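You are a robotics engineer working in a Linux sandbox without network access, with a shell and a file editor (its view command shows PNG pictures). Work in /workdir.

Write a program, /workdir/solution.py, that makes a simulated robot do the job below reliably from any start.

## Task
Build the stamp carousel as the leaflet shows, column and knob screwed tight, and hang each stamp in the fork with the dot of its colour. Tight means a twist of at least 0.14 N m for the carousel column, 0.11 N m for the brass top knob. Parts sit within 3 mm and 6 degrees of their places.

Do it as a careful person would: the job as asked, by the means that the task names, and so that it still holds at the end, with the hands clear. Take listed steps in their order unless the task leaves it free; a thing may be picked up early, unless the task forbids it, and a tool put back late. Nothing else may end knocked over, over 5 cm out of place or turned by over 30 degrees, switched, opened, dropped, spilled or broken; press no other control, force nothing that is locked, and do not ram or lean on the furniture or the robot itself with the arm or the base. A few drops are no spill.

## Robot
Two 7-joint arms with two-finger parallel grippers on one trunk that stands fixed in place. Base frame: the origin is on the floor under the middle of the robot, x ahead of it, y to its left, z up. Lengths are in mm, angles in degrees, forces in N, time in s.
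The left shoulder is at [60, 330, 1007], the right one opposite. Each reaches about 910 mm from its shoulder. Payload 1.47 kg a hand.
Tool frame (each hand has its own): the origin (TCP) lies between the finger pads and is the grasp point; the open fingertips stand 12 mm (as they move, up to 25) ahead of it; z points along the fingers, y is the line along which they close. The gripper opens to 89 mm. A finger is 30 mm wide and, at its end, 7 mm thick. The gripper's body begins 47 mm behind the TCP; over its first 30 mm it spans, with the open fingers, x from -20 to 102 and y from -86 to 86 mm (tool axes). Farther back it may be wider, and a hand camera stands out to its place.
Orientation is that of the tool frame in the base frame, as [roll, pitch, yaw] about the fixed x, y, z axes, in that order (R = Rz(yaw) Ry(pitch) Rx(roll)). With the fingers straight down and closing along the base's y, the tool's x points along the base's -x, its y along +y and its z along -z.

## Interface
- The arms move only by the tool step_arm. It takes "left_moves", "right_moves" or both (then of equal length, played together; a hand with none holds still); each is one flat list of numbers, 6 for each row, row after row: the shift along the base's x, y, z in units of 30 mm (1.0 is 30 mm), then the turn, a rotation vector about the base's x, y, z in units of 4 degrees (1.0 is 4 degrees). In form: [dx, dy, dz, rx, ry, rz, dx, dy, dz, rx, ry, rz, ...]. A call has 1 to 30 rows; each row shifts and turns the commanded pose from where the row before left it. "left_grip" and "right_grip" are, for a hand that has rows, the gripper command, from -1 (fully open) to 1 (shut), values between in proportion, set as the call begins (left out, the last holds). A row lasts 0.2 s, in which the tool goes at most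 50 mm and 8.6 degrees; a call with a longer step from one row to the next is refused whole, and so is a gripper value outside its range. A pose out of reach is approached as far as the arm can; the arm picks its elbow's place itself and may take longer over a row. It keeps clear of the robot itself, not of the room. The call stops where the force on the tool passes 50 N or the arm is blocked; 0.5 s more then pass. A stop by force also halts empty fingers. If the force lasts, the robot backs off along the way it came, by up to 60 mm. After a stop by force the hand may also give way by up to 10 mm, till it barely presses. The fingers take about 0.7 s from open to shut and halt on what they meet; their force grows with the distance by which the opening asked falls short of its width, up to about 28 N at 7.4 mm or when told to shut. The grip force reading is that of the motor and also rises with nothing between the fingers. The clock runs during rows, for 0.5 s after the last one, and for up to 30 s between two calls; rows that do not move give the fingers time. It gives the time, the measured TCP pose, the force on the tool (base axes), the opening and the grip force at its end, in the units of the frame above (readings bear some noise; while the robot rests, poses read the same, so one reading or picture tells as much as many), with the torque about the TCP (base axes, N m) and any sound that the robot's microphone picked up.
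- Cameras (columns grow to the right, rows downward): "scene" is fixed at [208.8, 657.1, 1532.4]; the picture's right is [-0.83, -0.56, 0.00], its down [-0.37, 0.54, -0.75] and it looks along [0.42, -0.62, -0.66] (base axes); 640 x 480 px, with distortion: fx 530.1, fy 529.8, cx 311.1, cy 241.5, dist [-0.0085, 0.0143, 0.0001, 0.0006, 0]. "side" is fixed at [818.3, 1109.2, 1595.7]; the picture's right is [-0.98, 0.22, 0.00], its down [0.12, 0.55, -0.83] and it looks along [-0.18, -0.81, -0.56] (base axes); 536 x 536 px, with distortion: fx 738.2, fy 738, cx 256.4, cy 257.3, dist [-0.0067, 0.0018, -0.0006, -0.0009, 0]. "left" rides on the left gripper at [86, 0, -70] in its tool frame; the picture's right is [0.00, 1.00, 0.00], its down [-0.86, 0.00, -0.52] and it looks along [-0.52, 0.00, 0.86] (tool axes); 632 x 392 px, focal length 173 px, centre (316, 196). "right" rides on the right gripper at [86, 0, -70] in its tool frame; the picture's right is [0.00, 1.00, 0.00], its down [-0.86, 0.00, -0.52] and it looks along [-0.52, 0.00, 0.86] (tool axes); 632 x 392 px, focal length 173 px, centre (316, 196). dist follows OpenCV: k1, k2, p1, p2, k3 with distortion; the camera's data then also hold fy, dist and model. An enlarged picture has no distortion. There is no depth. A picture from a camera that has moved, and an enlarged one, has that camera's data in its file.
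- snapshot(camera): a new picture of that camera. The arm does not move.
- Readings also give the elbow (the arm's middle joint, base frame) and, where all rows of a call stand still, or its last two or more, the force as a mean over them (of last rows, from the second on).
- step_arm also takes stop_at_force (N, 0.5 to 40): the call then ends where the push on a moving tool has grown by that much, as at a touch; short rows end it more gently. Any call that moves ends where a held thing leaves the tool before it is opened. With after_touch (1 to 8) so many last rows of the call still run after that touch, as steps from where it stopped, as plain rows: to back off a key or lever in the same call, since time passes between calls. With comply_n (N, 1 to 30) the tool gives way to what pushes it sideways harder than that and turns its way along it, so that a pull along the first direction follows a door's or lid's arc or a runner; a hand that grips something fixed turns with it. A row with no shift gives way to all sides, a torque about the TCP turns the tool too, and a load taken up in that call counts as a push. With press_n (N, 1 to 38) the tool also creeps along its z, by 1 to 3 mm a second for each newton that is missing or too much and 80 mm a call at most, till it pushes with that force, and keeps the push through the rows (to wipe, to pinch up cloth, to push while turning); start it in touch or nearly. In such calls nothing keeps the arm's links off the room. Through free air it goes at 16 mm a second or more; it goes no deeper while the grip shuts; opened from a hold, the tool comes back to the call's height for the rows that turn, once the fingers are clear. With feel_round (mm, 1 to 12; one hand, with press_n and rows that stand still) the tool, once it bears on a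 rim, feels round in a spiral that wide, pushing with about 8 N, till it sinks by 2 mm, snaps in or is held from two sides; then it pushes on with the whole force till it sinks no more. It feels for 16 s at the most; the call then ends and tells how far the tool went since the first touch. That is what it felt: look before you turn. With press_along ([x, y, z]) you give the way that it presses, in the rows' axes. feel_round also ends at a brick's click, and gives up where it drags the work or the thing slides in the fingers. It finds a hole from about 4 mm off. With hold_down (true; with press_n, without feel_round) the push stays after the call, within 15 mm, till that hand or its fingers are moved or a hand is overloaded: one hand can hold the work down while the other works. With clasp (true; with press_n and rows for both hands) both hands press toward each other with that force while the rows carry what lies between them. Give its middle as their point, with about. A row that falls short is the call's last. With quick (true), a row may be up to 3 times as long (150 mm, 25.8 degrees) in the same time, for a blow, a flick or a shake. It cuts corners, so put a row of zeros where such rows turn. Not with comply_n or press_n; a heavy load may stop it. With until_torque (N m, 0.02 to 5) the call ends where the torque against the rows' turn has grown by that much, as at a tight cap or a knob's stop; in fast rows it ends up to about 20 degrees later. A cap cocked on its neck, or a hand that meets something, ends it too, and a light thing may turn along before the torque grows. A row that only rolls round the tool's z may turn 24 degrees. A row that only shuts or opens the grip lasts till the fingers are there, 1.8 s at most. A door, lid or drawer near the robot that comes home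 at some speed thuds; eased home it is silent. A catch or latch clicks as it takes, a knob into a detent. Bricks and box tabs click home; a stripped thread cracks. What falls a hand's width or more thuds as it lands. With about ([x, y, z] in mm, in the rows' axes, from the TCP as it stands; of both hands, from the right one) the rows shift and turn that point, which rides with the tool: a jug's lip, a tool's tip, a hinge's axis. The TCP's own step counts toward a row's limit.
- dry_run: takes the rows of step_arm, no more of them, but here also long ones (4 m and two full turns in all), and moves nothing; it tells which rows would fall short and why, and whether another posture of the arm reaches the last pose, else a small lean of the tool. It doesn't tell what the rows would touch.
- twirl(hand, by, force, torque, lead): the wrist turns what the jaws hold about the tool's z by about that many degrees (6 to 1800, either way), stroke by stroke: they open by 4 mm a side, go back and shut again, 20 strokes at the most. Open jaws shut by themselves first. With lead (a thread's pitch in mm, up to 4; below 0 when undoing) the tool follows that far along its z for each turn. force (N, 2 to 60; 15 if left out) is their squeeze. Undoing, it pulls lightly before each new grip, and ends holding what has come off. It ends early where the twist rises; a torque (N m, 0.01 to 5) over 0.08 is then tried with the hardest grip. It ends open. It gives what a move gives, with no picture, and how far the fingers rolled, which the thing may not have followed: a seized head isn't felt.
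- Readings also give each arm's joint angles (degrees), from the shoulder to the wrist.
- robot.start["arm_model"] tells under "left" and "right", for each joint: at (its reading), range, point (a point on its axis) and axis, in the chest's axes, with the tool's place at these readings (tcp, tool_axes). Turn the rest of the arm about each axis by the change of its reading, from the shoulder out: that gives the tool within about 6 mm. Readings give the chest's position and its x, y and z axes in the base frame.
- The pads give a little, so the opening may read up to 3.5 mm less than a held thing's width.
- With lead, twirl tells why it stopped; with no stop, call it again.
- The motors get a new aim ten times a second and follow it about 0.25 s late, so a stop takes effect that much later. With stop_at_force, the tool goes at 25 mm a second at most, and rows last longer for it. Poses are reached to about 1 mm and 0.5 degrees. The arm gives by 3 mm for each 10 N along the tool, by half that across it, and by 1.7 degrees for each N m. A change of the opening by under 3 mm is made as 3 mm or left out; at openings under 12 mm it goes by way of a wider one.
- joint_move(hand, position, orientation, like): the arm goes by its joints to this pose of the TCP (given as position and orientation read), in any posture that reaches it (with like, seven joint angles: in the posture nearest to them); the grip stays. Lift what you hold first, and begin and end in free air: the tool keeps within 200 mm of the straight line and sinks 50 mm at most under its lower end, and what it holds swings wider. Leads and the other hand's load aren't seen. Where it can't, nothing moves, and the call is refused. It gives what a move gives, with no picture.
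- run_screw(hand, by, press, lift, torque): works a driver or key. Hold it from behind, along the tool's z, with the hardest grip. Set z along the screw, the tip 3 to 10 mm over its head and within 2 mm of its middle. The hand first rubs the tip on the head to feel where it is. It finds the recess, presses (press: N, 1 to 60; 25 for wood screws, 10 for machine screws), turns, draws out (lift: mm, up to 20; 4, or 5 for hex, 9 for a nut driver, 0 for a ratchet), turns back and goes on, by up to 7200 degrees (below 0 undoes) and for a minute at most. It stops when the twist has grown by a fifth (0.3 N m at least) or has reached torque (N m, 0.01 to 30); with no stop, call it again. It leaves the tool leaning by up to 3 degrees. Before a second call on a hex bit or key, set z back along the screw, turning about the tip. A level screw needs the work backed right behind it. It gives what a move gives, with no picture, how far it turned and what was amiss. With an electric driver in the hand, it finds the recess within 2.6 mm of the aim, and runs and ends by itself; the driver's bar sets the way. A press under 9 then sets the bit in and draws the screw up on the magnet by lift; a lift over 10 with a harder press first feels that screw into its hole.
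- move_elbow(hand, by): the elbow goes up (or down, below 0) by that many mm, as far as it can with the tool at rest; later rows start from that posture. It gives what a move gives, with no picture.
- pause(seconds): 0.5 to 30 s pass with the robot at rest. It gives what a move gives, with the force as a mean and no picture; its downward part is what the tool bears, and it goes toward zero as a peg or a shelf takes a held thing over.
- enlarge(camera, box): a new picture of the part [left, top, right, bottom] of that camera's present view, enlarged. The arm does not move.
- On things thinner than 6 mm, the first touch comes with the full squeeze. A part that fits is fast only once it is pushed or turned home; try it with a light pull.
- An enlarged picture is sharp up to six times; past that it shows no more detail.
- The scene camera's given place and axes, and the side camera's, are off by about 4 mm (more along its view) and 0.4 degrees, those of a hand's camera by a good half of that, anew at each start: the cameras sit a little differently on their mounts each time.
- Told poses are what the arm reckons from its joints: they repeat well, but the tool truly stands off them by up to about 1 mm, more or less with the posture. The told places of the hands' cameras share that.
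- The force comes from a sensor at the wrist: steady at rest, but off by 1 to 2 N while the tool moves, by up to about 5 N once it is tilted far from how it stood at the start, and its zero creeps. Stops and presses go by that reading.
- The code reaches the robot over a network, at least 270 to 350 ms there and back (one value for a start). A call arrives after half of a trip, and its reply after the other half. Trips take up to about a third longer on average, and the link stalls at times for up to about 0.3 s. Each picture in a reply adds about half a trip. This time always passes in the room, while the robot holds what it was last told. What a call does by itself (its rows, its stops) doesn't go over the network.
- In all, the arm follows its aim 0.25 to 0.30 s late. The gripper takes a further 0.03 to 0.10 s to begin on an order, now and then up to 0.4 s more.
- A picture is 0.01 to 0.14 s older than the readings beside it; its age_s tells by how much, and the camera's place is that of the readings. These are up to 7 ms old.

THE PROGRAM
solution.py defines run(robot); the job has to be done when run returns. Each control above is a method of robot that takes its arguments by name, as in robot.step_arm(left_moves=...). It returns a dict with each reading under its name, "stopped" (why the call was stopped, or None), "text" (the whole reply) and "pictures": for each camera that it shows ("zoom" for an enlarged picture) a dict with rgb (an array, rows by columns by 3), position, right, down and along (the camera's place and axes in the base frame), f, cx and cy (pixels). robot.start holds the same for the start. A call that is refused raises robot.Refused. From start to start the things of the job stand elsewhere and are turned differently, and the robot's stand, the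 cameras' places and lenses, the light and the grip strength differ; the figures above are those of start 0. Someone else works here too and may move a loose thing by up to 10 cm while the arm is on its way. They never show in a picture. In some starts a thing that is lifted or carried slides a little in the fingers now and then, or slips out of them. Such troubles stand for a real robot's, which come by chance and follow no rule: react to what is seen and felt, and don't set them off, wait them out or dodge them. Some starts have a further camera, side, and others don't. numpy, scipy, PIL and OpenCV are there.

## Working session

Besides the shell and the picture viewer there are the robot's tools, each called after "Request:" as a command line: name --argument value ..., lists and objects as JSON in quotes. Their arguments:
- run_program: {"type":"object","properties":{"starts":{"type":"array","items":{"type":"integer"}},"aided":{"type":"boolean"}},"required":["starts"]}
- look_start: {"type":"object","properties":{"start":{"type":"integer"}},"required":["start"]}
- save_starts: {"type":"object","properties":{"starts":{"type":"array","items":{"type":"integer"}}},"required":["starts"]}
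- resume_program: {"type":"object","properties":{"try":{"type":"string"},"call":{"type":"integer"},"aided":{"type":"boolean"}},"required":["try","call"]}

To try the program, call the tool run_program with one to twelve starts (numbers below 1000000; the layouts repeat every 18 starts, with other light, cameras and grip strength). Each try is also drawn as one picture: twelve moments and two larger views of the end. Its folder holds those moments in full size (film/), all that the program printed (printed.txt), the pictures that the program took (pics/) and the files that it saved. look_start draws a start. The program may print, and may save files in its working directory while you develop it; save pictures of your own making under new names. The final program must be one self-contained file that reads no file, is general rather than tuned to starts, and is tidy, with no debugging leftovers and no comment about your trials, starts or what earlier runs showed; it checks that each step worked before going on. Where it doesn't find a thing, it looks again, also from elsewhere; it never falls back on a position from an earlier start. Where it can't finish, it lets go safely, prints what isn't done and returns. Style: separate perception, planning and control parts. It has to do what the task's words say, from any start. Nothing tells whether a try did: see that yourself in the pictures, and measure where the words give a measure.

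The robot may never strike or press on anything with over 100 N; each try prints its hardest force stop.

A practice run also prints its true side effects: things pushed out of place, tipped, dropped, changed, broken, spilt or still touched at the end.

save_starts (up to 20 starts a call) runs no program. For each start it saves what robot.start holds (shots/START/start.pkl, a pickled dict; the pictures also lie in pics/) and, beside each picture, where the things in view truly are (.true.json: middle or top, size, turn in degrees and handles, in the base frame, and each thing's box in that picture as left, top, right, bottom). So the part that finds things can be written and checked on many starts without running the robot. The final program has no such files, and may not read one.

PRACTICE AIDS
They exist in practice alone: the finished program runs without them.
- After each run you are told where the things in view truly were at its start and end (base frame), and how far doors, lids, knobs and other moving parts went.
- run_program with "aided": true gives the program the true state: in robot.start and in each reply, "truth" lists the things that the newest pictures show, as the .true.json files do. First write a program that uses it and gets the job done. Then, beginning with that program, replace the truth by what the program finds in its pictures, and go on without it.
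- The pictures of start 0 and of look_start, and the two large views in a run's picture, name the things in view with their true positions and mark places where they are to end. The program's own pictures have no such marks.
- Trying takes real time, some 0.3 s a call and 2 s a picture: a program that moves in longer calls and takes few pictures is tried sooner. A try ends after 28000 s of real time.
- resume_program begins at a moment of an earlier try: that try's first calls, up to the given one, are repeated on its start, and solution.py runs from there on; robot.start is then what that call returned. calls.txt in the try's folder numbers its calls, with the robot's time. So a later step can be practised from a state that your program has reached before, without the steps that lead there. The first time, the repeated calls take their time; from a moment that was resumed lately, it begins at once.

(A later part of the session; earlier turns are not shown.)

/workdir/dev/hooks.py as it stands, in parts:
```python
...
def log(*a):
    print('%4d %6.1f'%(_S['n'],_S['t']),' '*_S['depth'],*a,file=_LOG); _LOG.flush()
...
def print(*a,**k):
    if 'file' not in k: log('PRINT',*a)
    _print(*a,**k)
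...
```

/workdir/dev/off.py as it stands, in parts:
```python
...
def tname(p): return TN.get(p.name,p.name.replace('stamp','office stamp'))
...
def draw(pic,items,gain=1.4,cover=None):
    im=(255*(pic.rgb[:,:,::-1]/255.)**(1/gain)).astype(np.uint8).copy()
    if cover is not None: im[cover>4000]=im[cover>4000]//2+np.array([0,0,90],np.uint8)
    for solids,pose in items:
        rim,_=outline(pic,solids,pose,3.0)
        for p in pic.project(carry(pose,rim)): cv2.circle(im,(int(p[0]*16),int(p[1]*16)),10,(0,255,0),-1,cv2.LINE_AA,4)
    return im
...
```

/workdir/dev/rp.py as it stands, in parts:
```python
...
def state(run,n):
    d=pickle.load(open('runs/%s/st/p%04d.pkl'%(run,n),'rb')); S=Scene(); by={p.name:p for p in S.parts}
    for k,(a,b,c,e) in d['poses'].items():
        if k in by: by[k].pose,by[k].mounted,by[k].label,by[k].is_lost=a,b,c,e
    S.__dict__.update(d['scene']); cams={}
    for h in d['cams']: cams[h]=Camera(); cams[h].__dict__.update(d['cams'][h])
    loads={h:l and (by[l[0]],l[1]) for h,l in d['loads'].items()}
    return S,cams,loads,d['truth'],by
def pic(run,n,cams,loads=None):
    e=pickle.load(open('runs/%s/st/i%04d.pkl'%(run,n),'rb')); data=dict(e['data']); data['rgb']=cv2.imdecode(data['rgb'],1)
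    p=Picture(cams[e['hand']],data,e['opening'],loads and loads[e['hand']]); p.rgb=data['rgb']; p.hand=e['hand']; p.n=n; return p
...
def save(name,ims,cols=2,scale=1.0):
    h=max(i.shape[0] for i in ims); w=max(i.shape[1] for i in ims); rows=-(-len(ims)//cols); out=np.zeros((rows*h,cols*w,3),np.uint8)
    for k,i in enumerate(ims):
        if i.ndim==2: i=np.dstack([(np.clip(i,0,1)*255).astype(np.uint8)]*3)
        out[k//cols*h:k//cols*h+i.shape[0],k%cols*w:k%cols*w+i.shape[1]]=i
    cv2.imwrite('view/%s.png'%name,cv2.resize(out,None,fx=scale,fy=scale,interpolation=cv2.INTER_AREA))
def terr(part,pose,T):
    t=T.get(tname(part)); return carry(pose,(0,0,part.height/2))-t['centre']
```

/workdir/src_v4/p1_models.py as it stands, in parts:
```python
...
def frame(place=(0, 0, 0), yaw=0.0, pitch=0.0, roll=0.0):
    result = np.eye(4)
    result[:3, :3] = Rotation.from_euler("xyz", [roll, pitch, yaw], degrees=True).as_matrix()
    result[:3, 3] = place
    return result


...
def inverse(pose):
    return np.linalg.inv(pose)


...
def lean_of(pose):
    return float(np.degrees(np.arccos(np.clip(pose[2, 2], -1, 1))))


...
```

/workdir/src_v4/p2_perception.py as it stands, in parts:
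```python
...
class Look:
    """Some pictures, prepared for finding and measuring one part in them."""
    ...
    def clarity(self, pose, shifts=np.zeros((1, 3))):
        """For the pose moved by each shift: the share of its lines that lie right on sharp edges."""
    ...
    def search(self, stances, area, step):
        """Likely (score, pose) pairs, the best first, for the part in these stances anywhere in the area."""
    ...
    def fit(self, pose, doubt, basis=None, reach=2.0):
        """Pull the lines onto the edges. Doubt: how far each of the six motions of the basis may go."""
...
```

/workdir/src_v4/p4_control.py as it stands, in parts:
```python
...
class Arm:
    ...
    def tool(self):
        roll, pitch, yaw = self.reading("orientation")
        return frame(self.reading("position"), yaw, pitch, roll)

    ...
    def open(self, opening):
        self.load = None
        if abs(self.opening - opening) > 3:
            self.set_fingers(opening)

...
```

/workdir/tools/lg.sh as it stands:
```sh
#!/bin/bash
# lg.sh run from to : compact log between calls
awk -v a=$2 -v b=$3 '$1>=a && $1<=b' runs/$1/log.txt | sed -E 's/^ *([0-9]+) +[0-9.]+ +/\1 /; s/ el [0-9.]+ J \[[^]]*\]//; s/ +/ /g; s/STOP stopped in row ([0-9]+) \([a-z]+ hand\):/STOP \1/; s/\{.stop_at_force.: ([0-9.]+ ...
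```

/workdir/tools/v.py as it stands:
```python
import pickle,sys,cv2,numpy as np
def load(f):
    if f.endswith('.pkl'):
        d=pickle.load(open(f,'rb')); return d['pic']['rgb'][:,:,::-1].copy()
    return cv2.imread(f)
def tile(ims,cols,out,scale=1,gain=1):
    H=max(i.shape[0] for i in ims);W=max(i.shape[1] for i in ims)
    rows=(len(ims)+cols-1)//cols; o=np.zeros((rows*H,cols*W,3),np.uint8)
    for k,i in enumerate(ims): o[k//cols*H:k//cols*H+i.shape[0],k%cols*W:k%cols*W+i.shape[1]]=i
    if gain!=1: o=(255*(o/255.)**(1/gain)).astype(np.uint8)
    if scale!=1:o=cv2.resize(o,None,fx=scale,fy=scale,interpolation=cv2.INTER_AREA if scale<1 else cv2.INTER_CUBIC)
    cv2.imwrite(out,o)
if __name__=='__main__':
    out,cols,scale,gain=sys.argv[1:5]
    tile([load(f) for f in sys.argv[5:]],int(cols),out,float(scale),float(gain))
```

```bash
cd /workdir; tools/lg.sh 017_start58 194 246 150 | grep -v "^[0-9]* \. .*w 88.[89] *$" | grep -v "> park\|> survey\|near yel"; grep " \. r" runs/017_start64/log.txt | awk '$1>=436 && $1<=452' | sed -E 's/ +/ /g; s/F \[.* el/el/' | cut -c1-140
```

```text
194 . r 5 [437. -83.4 907.4 -29.9 -0.1] F [ 0. 0.6 -0.4] tw -0.010 w 46.1 
195 . r 8 f4.0 [437.4 -83.2 882.3 -29.9 -0.1] F [0. 0.6 0. ] tw -0.010 w 46.1 
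196 . r 3 [437.5 -83.2 882.5 -29.9 -0.1] F [-0.2 0.5 0.1] tw -0.010 w 46.1 
197 . r 1 {'right_grip': 1.0} [437.7 -82.7 882.6 -29.8 0.1] F [ 0. 0.8 -0.2] tw -0.010 w 24.1 
198 . r 6 [437.8 -83.5 898.5 -29.8 0.1] F [-0.1 0.9 -0.2] tw -0.010 w 24.1 
199 infingers 0.62 before ERR [-0.11 -0.88 0.37] yaw 0.1 tilt 1
199 load green stamp d [ 0. -0. 0.94] rot [-0. -0. -0.83] end [ 0. -0. 0.94] w 24.1 ERR [ 0.42 -0.64 -0.94] yaw 1.0 tilt 1
199 < pick True 
199 < fetch [531.3 104.7 879. ] 13.4/0.0 
199 route 0.1s (437,-83,17) (466,-78,17) (486,-51,17) (505,-24,17) (524,1,24) (538,21,48) (544,41,71) (541,62,91)
200 . r 23 [541.2 62.9 972.8 102.5 -0.1] F [-0.2 0.5 -0.4] tw -0.010 w 24.1 
201 infingers 0.70 before ERR [ 0.69 0.76 -1.51] yaw 0.3 tilt 1
201 load green stamp d [-0. -0. -0.15] rot [0. 0. 0.08] end [-0. -0. -0.15] w 24.1 ERR [ 0.43 1.52 -1.49] yaw 0.2 tilt 1
202 . r 4 [541.2 62.9 972.7 102.5 -0.1] F [-0.1 0.5 -0.3] tw -0.010 w 24.1 
203 . r 18 f2.5 [531. 102.5 972.5 102.5 -0.1] F [-0.1 0.7 -0.6] tw -0.020 w 24.1 
203 > turn_wheel green stamp
204 . r 18 f4.0 [474.4 119.1 972.4 42.6 -0.3] F [ 0.1 0.6 -0.2] tw -0.010 w 24.1 
204 > put_home green stamp
205 . r 5 [474.5 119.1 968.2 42.6 -0.4] F [-0.2 0.9 -0.4] tw -0.009 w 24.1 
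206 . r 12 f1.7 [478.6 123.3 968.5 42.6 0.1] F [-0.5 0. -0.3] tw -0.011 w 23.8 
207 . r 14 f2.0 [478.5 123.3 959.9 42.6 0.1] F [-0.1 0.4 0.2] tw -0.010 w 23.8 STOP 12 touch
207 > release
208 . r 1 {'right_grip': -0.03370786516853941} [478.5 123.3 959.8 42.6 0.1] F [ 0. 0.6 -0.4] tw -0.010 w 45.7 
209 . r 6 [478.8 123.1 992.5 42.6 0.1] F [ 0. 0.6 -0.4] tw -0.010 w 45.7 
209 > review green stamp
210 . r 1 {'right_grip': -1.0} [478.9 122.9 992.6 42.7 0.2] F [-0.1 0.9 -0.3] tw -0.010 w 88.6 
211 . r 9 [ 460.6 151.6 1032.3 8.8 15. ] F [-0.3 0.7 -0.2] tw -0.008 w 88.6 
213 . r 15 [ 516.9 103.1 1033.2 88.7 15.2] F [ 0. 0.9 -0.3] tw -0.010 w 88.6 
214 near wheel 0.94 d [ 0.08 -0.19 0. ] ERR [0.29 0.62 0.5 ] yaw 0.4 tilt 0
214 near green stamp 0.73 d [0.39 1.1 0. ] ERR [-0.44 -0.17 0. ] yaw -8.7 tilt 0
214 > look_at_side green stamp (-1)
215 . r 17 [325.6 59.8 928.7 22.3 30. ] F [0. 0.8 0.2] tw -0.019 w 88.6 
216 hanging green stamp sharp 45.8 lab 1.00 misturn 8.9 ERR [-0.44 -0.17 0. ] yaw 0.3 tilt 0
216 < review None ['gre'] ERR [0.29 0.62 0.5 ] yaw 0.4 tilt 0
216 PRINT Trouble: the green stamp does not hang right
216 > recover
217 . r 13 f6.0 [325.5 60.4 974.9 22.4 30. ] F [ 0. 0.7 -0.3] tw -0.009 w 88.6 
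217 > hang green stamp
217 > review green stamp
218 . r 10 [ 461.1 166. 1034. -4.9 15.1] F [ 0. 0.8 -0.1] tw -0.012 w 88.6 
220 . r 15 [ 503.9 103.6 1033.2 74.8 15.2] F [ 0.1 0.8 -0.3] tw -0.004 w 88.6 
221 near wheel 0.94 d [-0.03 0.58 0. ] ERR [0.26 1.2 0.5 ] yaw 0.5 tilt 0
221 near green stamp 0.78 d [0.08 0.77 0. ] ERR [-0.75 0.04 0. ] yaw 0.4 tilt 0
221 > look_at_side green stamp (-1)
222 . r 24 [ 400.4 -499.7 1130.4 -24.8 0. ] F [ 0.1 0.6 -0.3] tw -0.010 w 88.6 
223 . r joint 0 {'position': [400.4, -499.7, 1130.4], 'orientation': [180.0, 0.0, -24.8], 'like': [-26.544832706054695, 0.0, 0.0, 105.5, -0.0, 101.6, 
224 . r 24 [380.7 -14.5 924.4 72.5 30. ] F [ 0.2 0.4 -0.4] tw -0.014 w 88.6 
225 hanging green stamp sharp 50.5 lab 1.00 misturn 8.9 ERR [-0.75 0.04 0. ] yaw 0.4 tilt 0
225 < review None ['gre'] ERR [0.26 1.2 0.5 ] yaw 0.5 tilt 0
225 > retake green stamp
226 . r 1 {'right_grip': -0.03370786516853941} [380.8 -14.4 924.5 72.5 30. ] F [ 0.2 0.5 -0.3] tw -0.007 w 46.1 
227 . r 11 [ 477.3 121.5 1006.4 58.8 -0.1] F [ 0.3 0.3 -0.4] tw -0.010 w 46.1 
227 > grip green stamp [ 0. 0. 82.] -83.9/180.0
228 . r 5 [476.9 121.8 986.8 58.8 0. ] F [ 0.2 0.4 -0.1] tw -0.010 w 46.1 
229 . r 8 f4.0 [477.4 122.8 961. 58.3 0. ] F [0.3 0.6 0.1] tw -0.010 w 46.1 
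230 . r 3 [477.3 122.8 961.1 58.3 0. ] F [ 0.2 0.4 -0.1] tw -0.010 w 46.1 
231 . r 1 {'right_grip': 1.0} [477. 122.6 961.1 58.3 0. ] F [-0.1 0.2 -0.2] tw -0.010 w 23.8 
232 . r 4 f6.0 [476.8 122.4 966.4 58.3 0. ] F [ 0.4 0.7 -0.4] tw -0.010 w 23.8 
233 infingers 0.25 before ERR [-0.54 -0.96 -0.65] yaw 0.3 tilt 1
233 load green stamp d [0. 0.01 3.75] rot [-0. 0.04 24.97] end [0. 0.01 3.75] w 23.8 ERR [-0.57 -0.16 -4.45] yaw -24.6 tilt 1
233 > put_home green stamp
234 . r 6 [474.9 119.9 970.6 74.5 0.1] F [ 0.1 0.7 -0.6] tw -0.010 w 23.8 
235 . r 12 f1.7 [477.1 122.2 971. 74.5 0.1] F [-0.5 -0.1 -0.1] tw -0.020 w 23.8 STOP 9 touch
236 . r 3 [476.5 121.6 970.7 74.5 0.1] F [ 0.1 0.5 -0.2] tw -0.010 w 23.8 
237 . r 13 f2.0 [476.3 121.8 960.1 74.5 0.1] F [0. 0.3 0.5] tw -0.010 w 23.8 STOP 13 touch
237 > release
238 . r 1 {'right_grip': -0.03370786516853941} [476.3 121.8 960. 74.5 0.1] F [ 0. 0.5 -0.1] tw -0.010 w 45.7 
239 . r 5 [476.3 121.6 989.5 74.5 0.1] F [-0.2 0.4 -0.2] tw -0.010 w 45.7 
239 > review green stamp
244 near wheel 0.94 d [ 0.11 -0.46 0. ] ERR [0.38 0.74 0.5 ] yaw 0.2 tilt 0
244 near green stamp 0.74 d [0.17 0.25 0. ] ERR [-0.41 -0. 0. ] yaw -25.7 tilt 0
244 > look_at_side green stamp (-1)
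246 hanging green stamp sharp 51.5 lab 1.00 misturn 25.1 ERR [-0.41 -0. 0. ] yaw -0.7 tilt 0
246 < review None ['gre'] ERR [0.38 0.74 0.5 ] yaw 0.2 tilt 0
246 PRINT Trouble: the green stamp does not hang right
246 > recover
 436 1308.2 . r step_ 20 [ 512.3 -114.4 1012.4 83.9 0. ] el 1247.9 J [133. -88. -35. 81. -33.] 
 438 1312.5 . r step_ 15 [ 429.2 -27.8 1013.1 3.9 0. ] el 1296.2 J [131. -87. -11. 72. 44.] 
 440 1318.1 . r step_ 20 [ 400.1 -499.3 1130.2 -24.9 0.1] el 1199.1 J [ 71. -51. -44. 111. 42.] 
 441 1319.6 . r step_ 1 {'right_grip': -0.03370786516853941} [ 400.1 -499.1 1130.2 -24.9 0.1] el 1199.1 J [ 71. -51. -44. 111. 42.] 
 442 1324.6 . r step_ 21 [ 624.3 -160.8 927. 26.7 0.1] el 1158.9 J [145. -97. -57. 86. 22.] 
 445 1327.5 . r step_ 5 [ 624.8 -159.2 906.9 27.2 0.1] el 1151.8 J [145. -99. -58. 84. 22.] 
 446 1330.0 . r step_ 8 {'stop_at_force': 4.0} [ 625.3 -158.9 881.8 27.2 0.1] el 1143.8 J [ 145. -100. -60. 81. 23.] 
 447 1331.4 . r step_ 3 [ 625.2 -158.9 881.9 27.2 0.1] el 1143.8 J [ 145. -100. -60. 81. 23.] 
 448 1332.9 . r step_ 1 {'right_grip': 1.0} [ 625.2 -158.9 881.9 27.2 0.1] el 1143.8 J [ 145. -100. -60. 81. 23.] 
 449 1334.9 . r step_ 6 [ 625. -159.1 898.2 27.2 0.1] el 1150.0 J [145. -99. -59. 82. 22.] 
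 451 1339.2 . r step_ 21 [647.2 -6.9 899.5 37.2 0.3] el 1085.0 J [175. -91. -76. 97. 17.] 
 452 1341.1 . r step_ 13 {'stop_at_force': 6.0} [648.5 -10.5 913.4 36.6 0.3] el 1097.1 J [175. -94. -72. 96. 17.] 
```

```bash
cd /workdir; python3 - <<'E'
import pickle,numpy as np,glob,re
np.set_printoptions(precision=2,suppress=True,linewidth=200)
d=pickle.load(open(sorted(glob.glob('shots/*/start.pkl'))[0],'rb'))
for h in ('right',):
    m=d['arm_model'][h]
    for k in range(7): print(k+1,m['at'][k],m['range'][k],np.array(m['point'][k]),np.array(m['axis'][k]))
for run in sorted(glob.glob('runs/017_*')):
    J={'l':[],'r':[]}; n=0
    for l in open(run+'/log.txt'):
        m=re.search(r' \. ([lr]) (\w+).* J \[([^]]*)\]',l)
        if m: J[m[1]].append([float(x) for x in m[3].split()]); n+=m[2]=='joint'
    print(run[-2:],'untangles',n,*['%s J1 %d..%d J3 %d..%d J5 %d..%d'%(h,*[f(np.array(J[h])[:,k]) for k in(0,1,2) for f in(np.min,np.max)]) for h in J])
E
grep " \. r" runs/017_start64/log.txt | awk '$1>=395 && $1<=442' | sed -E 's/ +/ /g; s/F \[.* el/el/; s/\{[^}]*\}//' | cut -c1-120 | awk 'NR%2==0'
```

```text
1 84.03 [-175.0, 175.0] [  60. -330.    0.] [0. 0. 1.]
2 -26.09 [-116.0, 118.0] [  60. -330.    0.] [-0.99  0.1   0.  ]
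3 -49.69 [-175.0, 175.0] [  46.6 -458.1  263.2] [-0.05 -0.44  0.9 ]
4 117.7 [-3.0, 181.0] [  89.6 -432.   278.1] [-0.57  0.75  0.34]
5 -19.97 [-175.0, 175.0] [ 371.6 -223.2  293.2] [ 0.75  0.64 -0.17]
6 80.44 [-95.0, 178.0] [ 371.6 -223.2  293.2] [-0.65  0.76 -0.  ]
7 -139.04 [-175.0, 175.0] [ 429.2 -173.6  196.2] [ 0. -0. -1.]
54 untangles 1 l J1 -123..82 J3 -51..128 J5 -46..41 r J1 2..176 J3 -124..24 J5 -65..43
55 untangles 1 l J1 -10..39 J3 -34..52 J5 -24..11 r J1 -114..64 J3 -30..138 J5 -51..51
56 untangles 2 l J1 -89..39 J3 -62..119 J5 -48..61 r J1 -117..171 J3 -119..128 J5 -62..93
57 untangles 1 l J1 -3..64 J3 -46..24 J5 -36..20 r J1 -134..39 J3 -25..130 J5 -37..48
58 untangles 1 l J1 -15..63 J3 -47..42 J5 -37..34 r J1 -123..84 J3 -41..128 J5 -36..61
59 untangles 0 l J1 -42..34 J3 -28..46 J5 -29..16 r J1 -117..76 J3 -40..101 J5 -32..62
60 untangles 0 l J1 -22..38 J3 -37..38 J5 -25..15 r J1 -3..84 J3 -55..25 J5 -44..41
61 untangles 1 l J1 -9..140 J3 -135..50 J5 -53..31 r J1 -20..64 J3 -31..46 J5 -27..41
62 untangles 0 l J1 -9..39 J3 -38..53 J5 -27..12 r J1 -9..83 J3 -46..38 J5 -32..45
63 untangles 0 l J1 -87..39 J3 -21..69 J5 -39..51 r J1 -28..89 J3 -58..44 J5 -33..37
64 untangles 7 l J1 -128..55 J3 -47..129 J5 -38..57 r J1 -120..175 J3 -149..128 J5 -76..64
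65 untangles 0 l J1 -16..52 J3 -41..42 J5 -31..45 r J1 -46..33 J3 -19..56 J5 -32..50
 399 1209.7 . r step_ 10 [ 369.2 -129.9 1120. -0. 35.2] el 1253.9 J [ 67. -13. -41. 68. 66.] 
 403 1226.6 . r step_ 20 [ 512.2 -114.2 1012.5 84.4 -0.1] el 1214.9 J [135. -82. -46. 88. -27.] 
 407 1236.4 . r step_ 20 [ 399.8 -499.9 1129.9 -25.1 0. ] el 1185.9 J [ 74. -50. -46. 114. 44.] 
 409 1243.3 . r step_ 23 [ 495.2 -234.2 927.3 67.6 -0.1] el 1116.9 J [115. -73. -65. 94. -8.] 
 413 1248.7 . r step_ 8  [ 494.7 -233.1 882.6 68.1 -0.1] el 1099.9 J [115. -78. -70. 90. -8.] 
 415 1251.6 . r step_ 1  [ 494.6 -233.1 882.7 68.1 -0.1] el 1099.9 J [115. -78. -70. 90. -8.] 
 418 1258.2 . r step_ 14 [450.8 -90.7 973.6 44.9 0. ] el 1168.0 J [134. -73. -56. 92. 28.] 
 421 1265.1 . r step_ 18  [479.4 -62.8 972.6 44.9 0. ] el 1171.0 J [142. -79. -56. 91. 26.] 
 423 1270.3 . r step_ 12  [483.5 -58.6 968.6 44.9 -0.1] el 1168.1 J [144. -80. -57. 91. 26.] 
 425 1274.3 . r step_ 1  [484.3 -57.7 962.6 44.9 -0.1] el 1167.0 J [144. -80. -57. 90. 26.] 
 427 1281.2 . r step_ 20 [ 399.5 -499.7 1130. -25.3 0. ] el 1163.2 J [ 80. -48. -51. 120. 49.] 
 429 1287.5 . r step_ 20 [ 464.6 -9.4 1033.3 -12.1 14.9] el 1279.1 J [141. -86. -38. 73. 77.] 
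 433 1297.7 . r step_ 20 [ 399.4 -501.1 1130.1 -25.1 -0.1] el 1203.1 J [ 70. -52. -43. 111. 41.] 
 436 1308.2 . r step_ 20 [ 512.3 -114.4 1012.4 83.9 0. ] el 1247.9 J [133. -88. -35. 81. -33.] 
 440 1318.1 . r step_ 20 [ 400.1 -499.3 1130.2 -24.9 0.1] el 1199.1 J [ 71. -51. -44. 111. 42.] 
 442 1324.6 . r step_ 21 [ 624.3 -160.8 927. 26.7 0.1] el 1158.9 J [145. -97. -57. 86. 22.] 
```

```bash
cd /workdir; grep " \. r\|> park\|PRINT" runs/017_start54/log.txt | awk '$1>=176 && $1<=244' | sed -E 's/ +/ /g; s/F \[.* el/el/; s/\{[^}]*\}//' | cut -c1-110 | awk '{k=$(NF-4)$(NF-3); if(k!=p)print; p=k}' | awk 'NR%2==0 || /joint|PRINT|park/' | tail -32
```

```text
 183 673.3 > park
 187 688.6 . r step_ 10 [631.4 53.3 992.7 43.5 15.1] el 1216.0 J [ 57. -36. 27. 64. -24.] 
 192 697.2 . r step_ 5 [ 706.5 -122.1 910.6 -54.7 19.9] el 1144.0 J [ 57. -59. 29. 69. 62.] 
 198 709.9 . r step_ 20 [695.5 -8.7 972.6 58.9 20.1] el 1202.2 J [ 40. -26. 32. 61. -50.] 
 202 722.4 . r step_ 24  [615.6 73.7 972.4 -26.4 20.1] el 1175.0 J [ 71. -52. 20. 70. 55.] 
 205 728.6 . r step_ 3 [618.9 75.1 968.1 -26.3 20.1] el 1170.9 J [ 70. -51. 20. 70. 55.] 
 207 732.7 . r step_ 1  [618.7 75.1 962.5 -26.3 20.1] el 1170.9 J [ 70. -51. 20. 69. 55.] 
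 208 734.7 > park
 215 753.9 > park
 218 764.1 > park
 220 774.0 . r step_ 21 [ 733.1 -283.6 927.3 -92. 0. ] el 1137.1 J [ 158. -122. -46. 87. 114.] 
 224 779.3 . r step_ 8  [ 733.4 -284.7 882.2 -91.5 0. ] el 1131.1 J [ 156. -124. -46. 81. 114.] 
 229 790.7 . r step_ 23 [652.5 -86.7 896.9 44.9 0.1] el 1129.9 J [ 162. -105. -60. 86. 5.] 
 232 795.0 . r step_ 5  [653.2 -86.2 886.3 45.4 0.1] el 1126.1 J [ 162. -105. -60. 85. 5.] 
 234 798.1 . r step_ 1  [653.4 -86.4 882.4 45.4 0.1] el 1124.0 J [ 162. -105. -60. 84. 5.] 
 235 800.1 > park
 236 802.1 PRINT Trouble: the right hand did not get there (None)
 237 804.3 > park
 238 805.3 PRINT Trouble: the right hand did not get there (None)
 239 808.3 > park
 241 819.3 . r step_ 24 [648.9 38.5 991.5 64.7 15.3] el 1210.1 J [ 39. -15. 20. 67. -43.] 
```

```bash
cd /workdir; for s in 60 63; do n=$(grep "slipped" runs/017_start$s/log.txt | head -1 | awk '{print $1}'); tools/lg.sh 017_start$s $((n-1)) $((n+14)) 150 | grep "route\|left the\|seen\|pick"; done; tools/lg.sh 017_start55 100 165 120 | grep "< poke\|PRINT\|load wheel\|near col" | awk '{printf "%s | ", $0} END{print ""}' | sed 's/< poke//g'; tools/lg.sh 017_start61 283 293 150 | grep "near\|hanging"
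```

```text
270 < pick True 
270 route 0.1s (604,-166,17) (607,-152,17) (610,-135,23) (613,-120,36) (616,-107,50) (618,-94,63) (620,-83,77) (622,-72,91)
271 . r 19 [ 614.9 -116.6 922.2 32.9 0.2] F [-0.3 0.2 -0.6] tw 0.010 w 0.0 STOP 8 the held thing left the tool
281 seen red stamp 0.83 [ 609.4 -135.7 800. ] 113.9/0.0 ERR [-0.58 1.31 0. ] yaw 178.9 tilt 0
281 seen red stamp 0.26 [ 629.8 -185.2 810.2] -158.4/88.4 ERR [ 6.19 -13.79 -25.75] yaw -93.4 tilt 0
281 seen red stamp 0.29 [ 602.6 -117.7 822.2] -65.5/99.1 ERR [ 7.72 -13.96 -20.61] yaw -0.5 tilt 0
283 seen red stamp 0.88 [ 610.3 -135.5 800. ] -64.8/0.0 ERR [0.35 1.49 0. ] yaw 0.2 tilt 0
217 < pick True 
217 route 0.2s (495,-257,17) (515,-261,17) (546,-266,17) (571,-251,20) (573,-230,34) (593,-210,43) (602,-196,68) (592,-183,91)
218 . r 17 [ 591.4 -211.8 923.3 -32.7 0.1] F [ 0.1 -0.2 0.1] tw -0.010 w 0.0 STOP 10 the held thing left the tool
228 seen purple stamp 0.80 [ 569.2 -250.8 800. ] 91.4/0.0 ERR [ 1.21 -0.77 0. ] yaw 1.4 tilt 0
228 seen purple stamp 0.27 [ 557.3 -259.7 810.2] 83.4/88.4 ERR [ 26. -13.94 -25.75] yaw -6.6 tilt 0
228 seen purple stamp 0.29 [ 567.2 -272.1 822.2] 95.9/99.1 ERR [ -4.55 14.25 -20.61] yaw 5.9 tilt 0
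230 seen purple stamp 0.74 [ 570.3 -250.8 800. ] 89.9/0.0 ERR [ 2.28 -0.85 0. ] yaw -0.1 tilt 0
107 near column 0.95 d [-0.36 0.26 0. ] ERR [ 0.89 -0.53 -0.5 ] yaw 0.0 tilt 0 | 116 load wheel d [-0. 0. 0.78] rot [ 0. -0. -0.23] end [-0. 0. 0.78] w 25.2 ERR [ 1.04 -0.19 -0.28] yaw 0.3 tilt 0 | 118 load wheel d [ 0. -0. -0.06] rot [ 0. -0. -0.17] end [ 0. -0. -0.06] w 25.2 ERR [ 0.93 -0.81 -0.72] yaw -0.0 tilt 0 | 120  [566.6 148.4 994. ]  | 122  [565.1 144. 982.5]  | 124  [565.3 143.9 982.6]  | 126  [565.7 144.1 982.5]  | 128  [565.7 144.4 982.8]  | 130  [565.8 144.5 982.8]  | 132  [566.1 144.6 982.5]  | 134  [566.2 145.1 982.7]  | 136  [566.5 145.3 982.5]  | 138  [567. 145.5 982.5]  | 140  [567.8 145.5 982.5]  | 142  [568.1 145.1 982.6]  | 144  [568. 145.2 982.5]  | 146  [568.1 144.9 982.7]  | 148  [568. 144.7 982.6]  | 150  [567.8 144.8 982.6]  | 152  [568.1 144.8 982.6]  | 154  [568.2 144.9 982.5]  | 156  [568. 145. 982.5]  | 158  [568.3 144.9 982.4]  | 160  [568. 144.9 982.4]  | 160 PRINT Trouble: the wheel would not go on | 163 load wheel d [-0. -0. -0.87] rot [-0.01 -0. -7.2 ] end [ 0. 0. -0.87] w 24.1 ERR [ 2.09 -0.11 -0.05] yaw -0.7 tilt 0 | 
285 hanging yellow stamp sharp 35.2 lab 1.00 misturn 1.3 ERR [-0.67 1.01 0. ] yaw 0.0 tilt 0
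290 near wheel 0.94 d [-0.19 -0.07 0. ] ERR [-0.17 0.3 0.5 ] yaw -0.3 tilt 0
290 near yellow stamp 0.73 d [-1.94 1.11 0. ] ERR [-0.73 0.97 0. ] yaw 0.0 tilt 0
290 near green stamp 0.72 d [0.35 0.31 0. ] ERR [-0.07 0.25 0. ] yaw -0.3 tilt 0
290 near blue stamp 0.83 d [0.8 0.72 0. ] ERR [-0. 0.1 0. ] yaw 0.6 tilt 0
290 near purple stamp 0.77 d [0.28 1.09 0. ] ERR [-0.28 0.83 0. ] yaw 1.1 tilt 0
292 hanging yellow stamp sharp 31.5 lab 1.00 misturn 1.8 ERR [-0.73 0.97 0. ] yaw 0.5 tilt 0
```

```bash
cd /workdir; for r in runs/017_*; do echo -n "${r: -2}: "; awk '/> thread_on/{if(n)printf "%s=%d ",p,n; p=$5; n=0} /< poke/{n++} END{printf "%s=%d\n",p,n}' $r/log.txt; done; tools/lg.sh 017_start55 120 160 140 | grep "> poke\| f3.0" | sed -E 's/ tw .*//; s/> poke//; s/ 2\.50.*//; s/ 35\.50.*//' | paste - - | cut -c1-150
```

```text
54: column=2 wheel=2 knob=2
55: column=2 wheel=21 wheel=2 knob=2
56: =0
57: column=2 wheel=2 knob=2
58: column=2 wheel=2 knob=2
59: column=2 wheel=2 knob=2
60: column=2 wheel=2 knob=2
61: column=3 wheel=2 knob=2
62: column=2 wheel=2 knob=2
63: column=2 wheel=3 knob=2
64: column=2 wheel=2 knob=2
65: column=2 wheel=2 knob=2
120 . l 13 f3.0 [566.6 148.4 994. -15.2 0. ] F [ 0. -0.5 0.5]	120  [565.3 143.4 961. -15.2 -0. ]
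122 . l 14 f3.0 [565.1 144. 982.5 -15.2 0. ] F [-0.2 -0.4 0.3]	122  [565.3 143.3 961. -15.2 -0. ]
124 . l 14 f3.0 [565.3 143.9 982.6 -15.2 0. ] F [0. 0. 0.1]	124  [565.3 143.1 961. -15.2 -0. ]
126 . l 14 f3.0 [565.7 144.1 982.5 -15.2 0. ] F [-0.2 -0.3 0.5]	126  [565.3 143.1 961. -15.2 -0. ]
128 . l 14 f3.0 [565.7 144.4 982.8 -15.2 0. ] F [-0.1 -0.1 0.1]	128  [565.3 143.1 961. -15.2 -0. ]
130 . l 13 f3.0 [565.8 144.5 982.8 -15.2 0. ] F [-0.2 0.1 -0.2]	130  [565.3 143.1 961. -15.2 -0. ]
132 . l 13 f3.0 [566.1 144.6 982.5 -15.2 0. ] F [-0.3 -0.1 0.1]	132  [565.4 143.1 961. -15.2 -0. ]
134 . l 14 f3.0 [566.2 145.1 982.7 -15.2 0. ] F [ 0. -0.1 0.1]	134  [565.5 143.3 961. -15.2 -0. ]
136 . l 14 f3.0 [566.5 145.3 982.5 -15.2 0. ] F [-0.3 -0.4 0. ]	136  [565.8 143.4 961. -15.2 -0. ]
138 . l 14 f3.0 [567. 145.5 982.5 -15.2 0. ] F [-0.4 0. 0.3]	138  [566. 143.6 961. -15.2 -0. ]
140 . l 14 f3.0 [567.8 145.5 982.5 -15.2 0. ] F [ 0.1 -0.4 0. ]	140  [566.4 143.9 961. -15.2 -0. ]
142 . l 14 f3.0 [568.1 145.1 982.6 -15.2 0. ] F [ 0.1 0.2 -0.3]	142  [566.5 144. 961. -15.2 -0. ]
144 . l 14 f3.0 [568. 145.2 982.5 -15.2 0. ] F [-0.8 0. 0.1]	144  [566.6 144.1 961. -15.2 -0. ]
146 . l 14 f3.0 [568.1 144.9 982.7 -15.2 0. ] F [-0.4 0.2 -0.4]	146  [566.6 144.1 961. -15.2 -0. ]
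148 . l 14 f3.0 [568. 144.7 982.6 -15.2 0. ] F [-0.1 -0.1 0.2]	148  [566.6 144.1 961. -15.2 -0. ]
150 . l 14 f3.0 [567.8 144.8 982.6 -15.2 0. ] F [-0.2 0.2 0.2]	150  [566.6 144.1 961. -15.2 -0. ]
152 . l 14 f3.0 [568.1 144.8 982.6 -15.2 0. ] F [-0.1 0. -0.1]	152  [566.8 144.1 961. -15.2 -0. ]
154 . l 14 f3.0 [568.2 144.9 982.5 -15.2 0. ] F [ 0. -0.3 0. ]	154  [566.8 144.1 961. -15.2 -0. ]
156 . l 14 f3.0 [568. 145. 982.5 -15.2 0. ] F [ 0.3 -0.1 0. ]	156  [566.8 144.3 961. -15.2 -0. ]
158 . l 14 f3.0 [568.3 144.9 982.4 -15.2 0. ] F [ 0.1 -0.1 -0.1]	158  [566.8 144.3 961. -15.2 -0. ]
160 . l 14 f3.0 [568. 144.9 982.4 -15.2 0. ] F [-0.3 -0.2 0.1]	
```

```bash
cd /workdir; grep -c "MOVED" runs/017_*/log.txt | tr '\n' ' '; cat dev/off.py | head -30; cat > dev/t29.py <<'E'
exec(open('/workdir/dev/rp.py').read())
import time
run,n=sys.argv[1],int(sys.argv[2])
S,cams,loads,T,by=state(run,n); p=pic(run,n,cams,loads); part,grasp=p.load
print(T[tname(part)])
look=Look(S,part,[p]); before=p.tool@grasp
pivot=p.tool@frame((0,0,15))
t=time.time(); sh=np.stack(np.meshgrid(np.arange(-14,15,1.5),0,np.arange(-20,21,1.5)),-1).reshape(-1,3)@p.tool[:3,:3].T
R=[]
for sw in range(-60,61,3):
    pose=pivot@frame(pitch=sw)@inverse(pivot)@before
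    sc=look.clarity(pose,sh); R.append((sc.max(),sw,frame(sh[sc.argmax()])@pose))
print(time.time()-t,' '.join('%d:%.2f'%(r[1],r[0]) for r in R))
s,sw,pose=max(R,key=lambda r:r[0]); pose=look.fit(pose,(1.5,.3,1.5,.3,3,0),pivot)
print(look.clarity(pose),lean_of(pose),terr(part,pose,T))
save('k',[draw(p,[(part.solids,pose)])],1)
E
python3 dev/t29.py 017_start56 65
```

```text
runs/017_start54/log.txt:0 runs/017_start55/log.txt:0 runs/017_start56/log.txt:0 runs/017_start57/log.txt:0 runs/017_start58/log.txt:0 runs/017_start59/log.txt:0 runs/017_start60/log.txt:0 runs/017_start61/log.txt:0 runs/017_start62/log.txt:0 runs/017_start63/log.txt:0 runs/017_start64/log.txt:0 runs/017_start65/log.txt:0 import sys,glob,pickle,time,importlib.util
sys.path[:0]=['tools']
src=''.join(open(f).read() for f in sorted(glob.glob('/workdir/src/p*.py')))
exec(compile(src,'sol','exec'),globals())
from v import tile
np.set_printoptions(precision=2,suppress=True,linewidth=200)
TN={'leaflet':'stamp carousel leaflet','foot':'iron carousel foot','wheel':'carousel wheel','column':'carousel column','knob':'brass top knob'}
def tname(p): return TN.get(p.name,p.name.replace('stamp','office stamp'))
def LP(f,cam,hand):
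    d=pickle.load(open(f,'rb')); p=Picture(cam,d['pic'],d['state'][hand+'_width']); p.rgb=d['pic']['rgb']; return p
def draw(pic,items,gain=1.4,cover=None):
    im=(255*(pic.rgb[:,:,::-1]/255.)**(1/gain)).astype(np.uint8).copy()
    if cover is not None: im[cover>4000]=im[cover>4000]//2+np.array([0,0,90],np.uint8)
    for solids,pose in items:
        rim,_=outline(pic,solids,pose,3.0)
        for p in pic.project(carry(pose,rim)): cv2.circle(im,(int(p[0]*16),int(p[1]*16)),10,(0,255,0),-1,cv2.LINE_AA,4)
    return im
def loadD(d):
    R=pickle.load(open(d+'/D.pkl','rb')); cams={h:Camera() for h in SHOULDERS}; out=[]
    for e in R['D']:
        data=dict(e['data']); data['rgb']=cv2.imdecode(data['rgb'],1); p=Picture(cams[e['hand']],data,e['opening']); p.rgb=data['rgb']; p.tag=e['tag']; p.hand=e['hand']; p.truth=e['truth']; out.append(p)
    for h in cams: learn_table_tint([p for p in out if p.hand==h and p.tag=='survey'])
    S=Scene(); S.leaflet.pose=R['leaflet']; T=out[-1].truth
    for p in S.parts[1:]: t=T[tname(p)]; p.pose=frame([*t['centre'][:2],800],t['yaw']+(30 if p is S.wheel else 0))
    S.is_surveyed=True
    return S,cams,out
def camstr(c): return '%s %s'%(c.error[:3,3],Rotation.from_matrix(c.error[:3,:3]).as_rotvec(degrees=True))
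def loadC(d):
    S,cams,P=loadD(d); cal=pickle.load(open('dev/cal12.pkl','rb'))
    for h in cams: cams[h].error=cal[d,h]
{'name': 'carousel column', 'centre': [573.0, -48.0, 896.0], 'size': [22.0, 22.0, 139.0], 'yaw': -41.0, 'tilt': 23, 'foot_top_z': [827.0, 965.0]}
0.2681899070739746 -60:0.08 -57:0.08 -54:0.10 -51:0.11 -48:0.11 -45:0.12 -42:0.13 -39:0.14 -36:0.19 -33:0.21 -30:0.21 -27:0.21 -24:0.22 -21:0.25 -18:0.27 -15:0.28 -12:0.28 -9:0.28 -6:0.28 -3:0.29 0:0.31 3:0.35 6:0.37 9:0.44 12:0.54 15:0.55 18:0.54 21:0.53 24:0.51 27:0.49 30:0.48 33:0.48 36:0.46 39:0.43 42:0.42 45:0.39 48:0.37 51:0.35 54:0.34 57:0.32 60:0.30
[0.52] 15.793683648760762 [  4.4   -4.02 -16.23]
```

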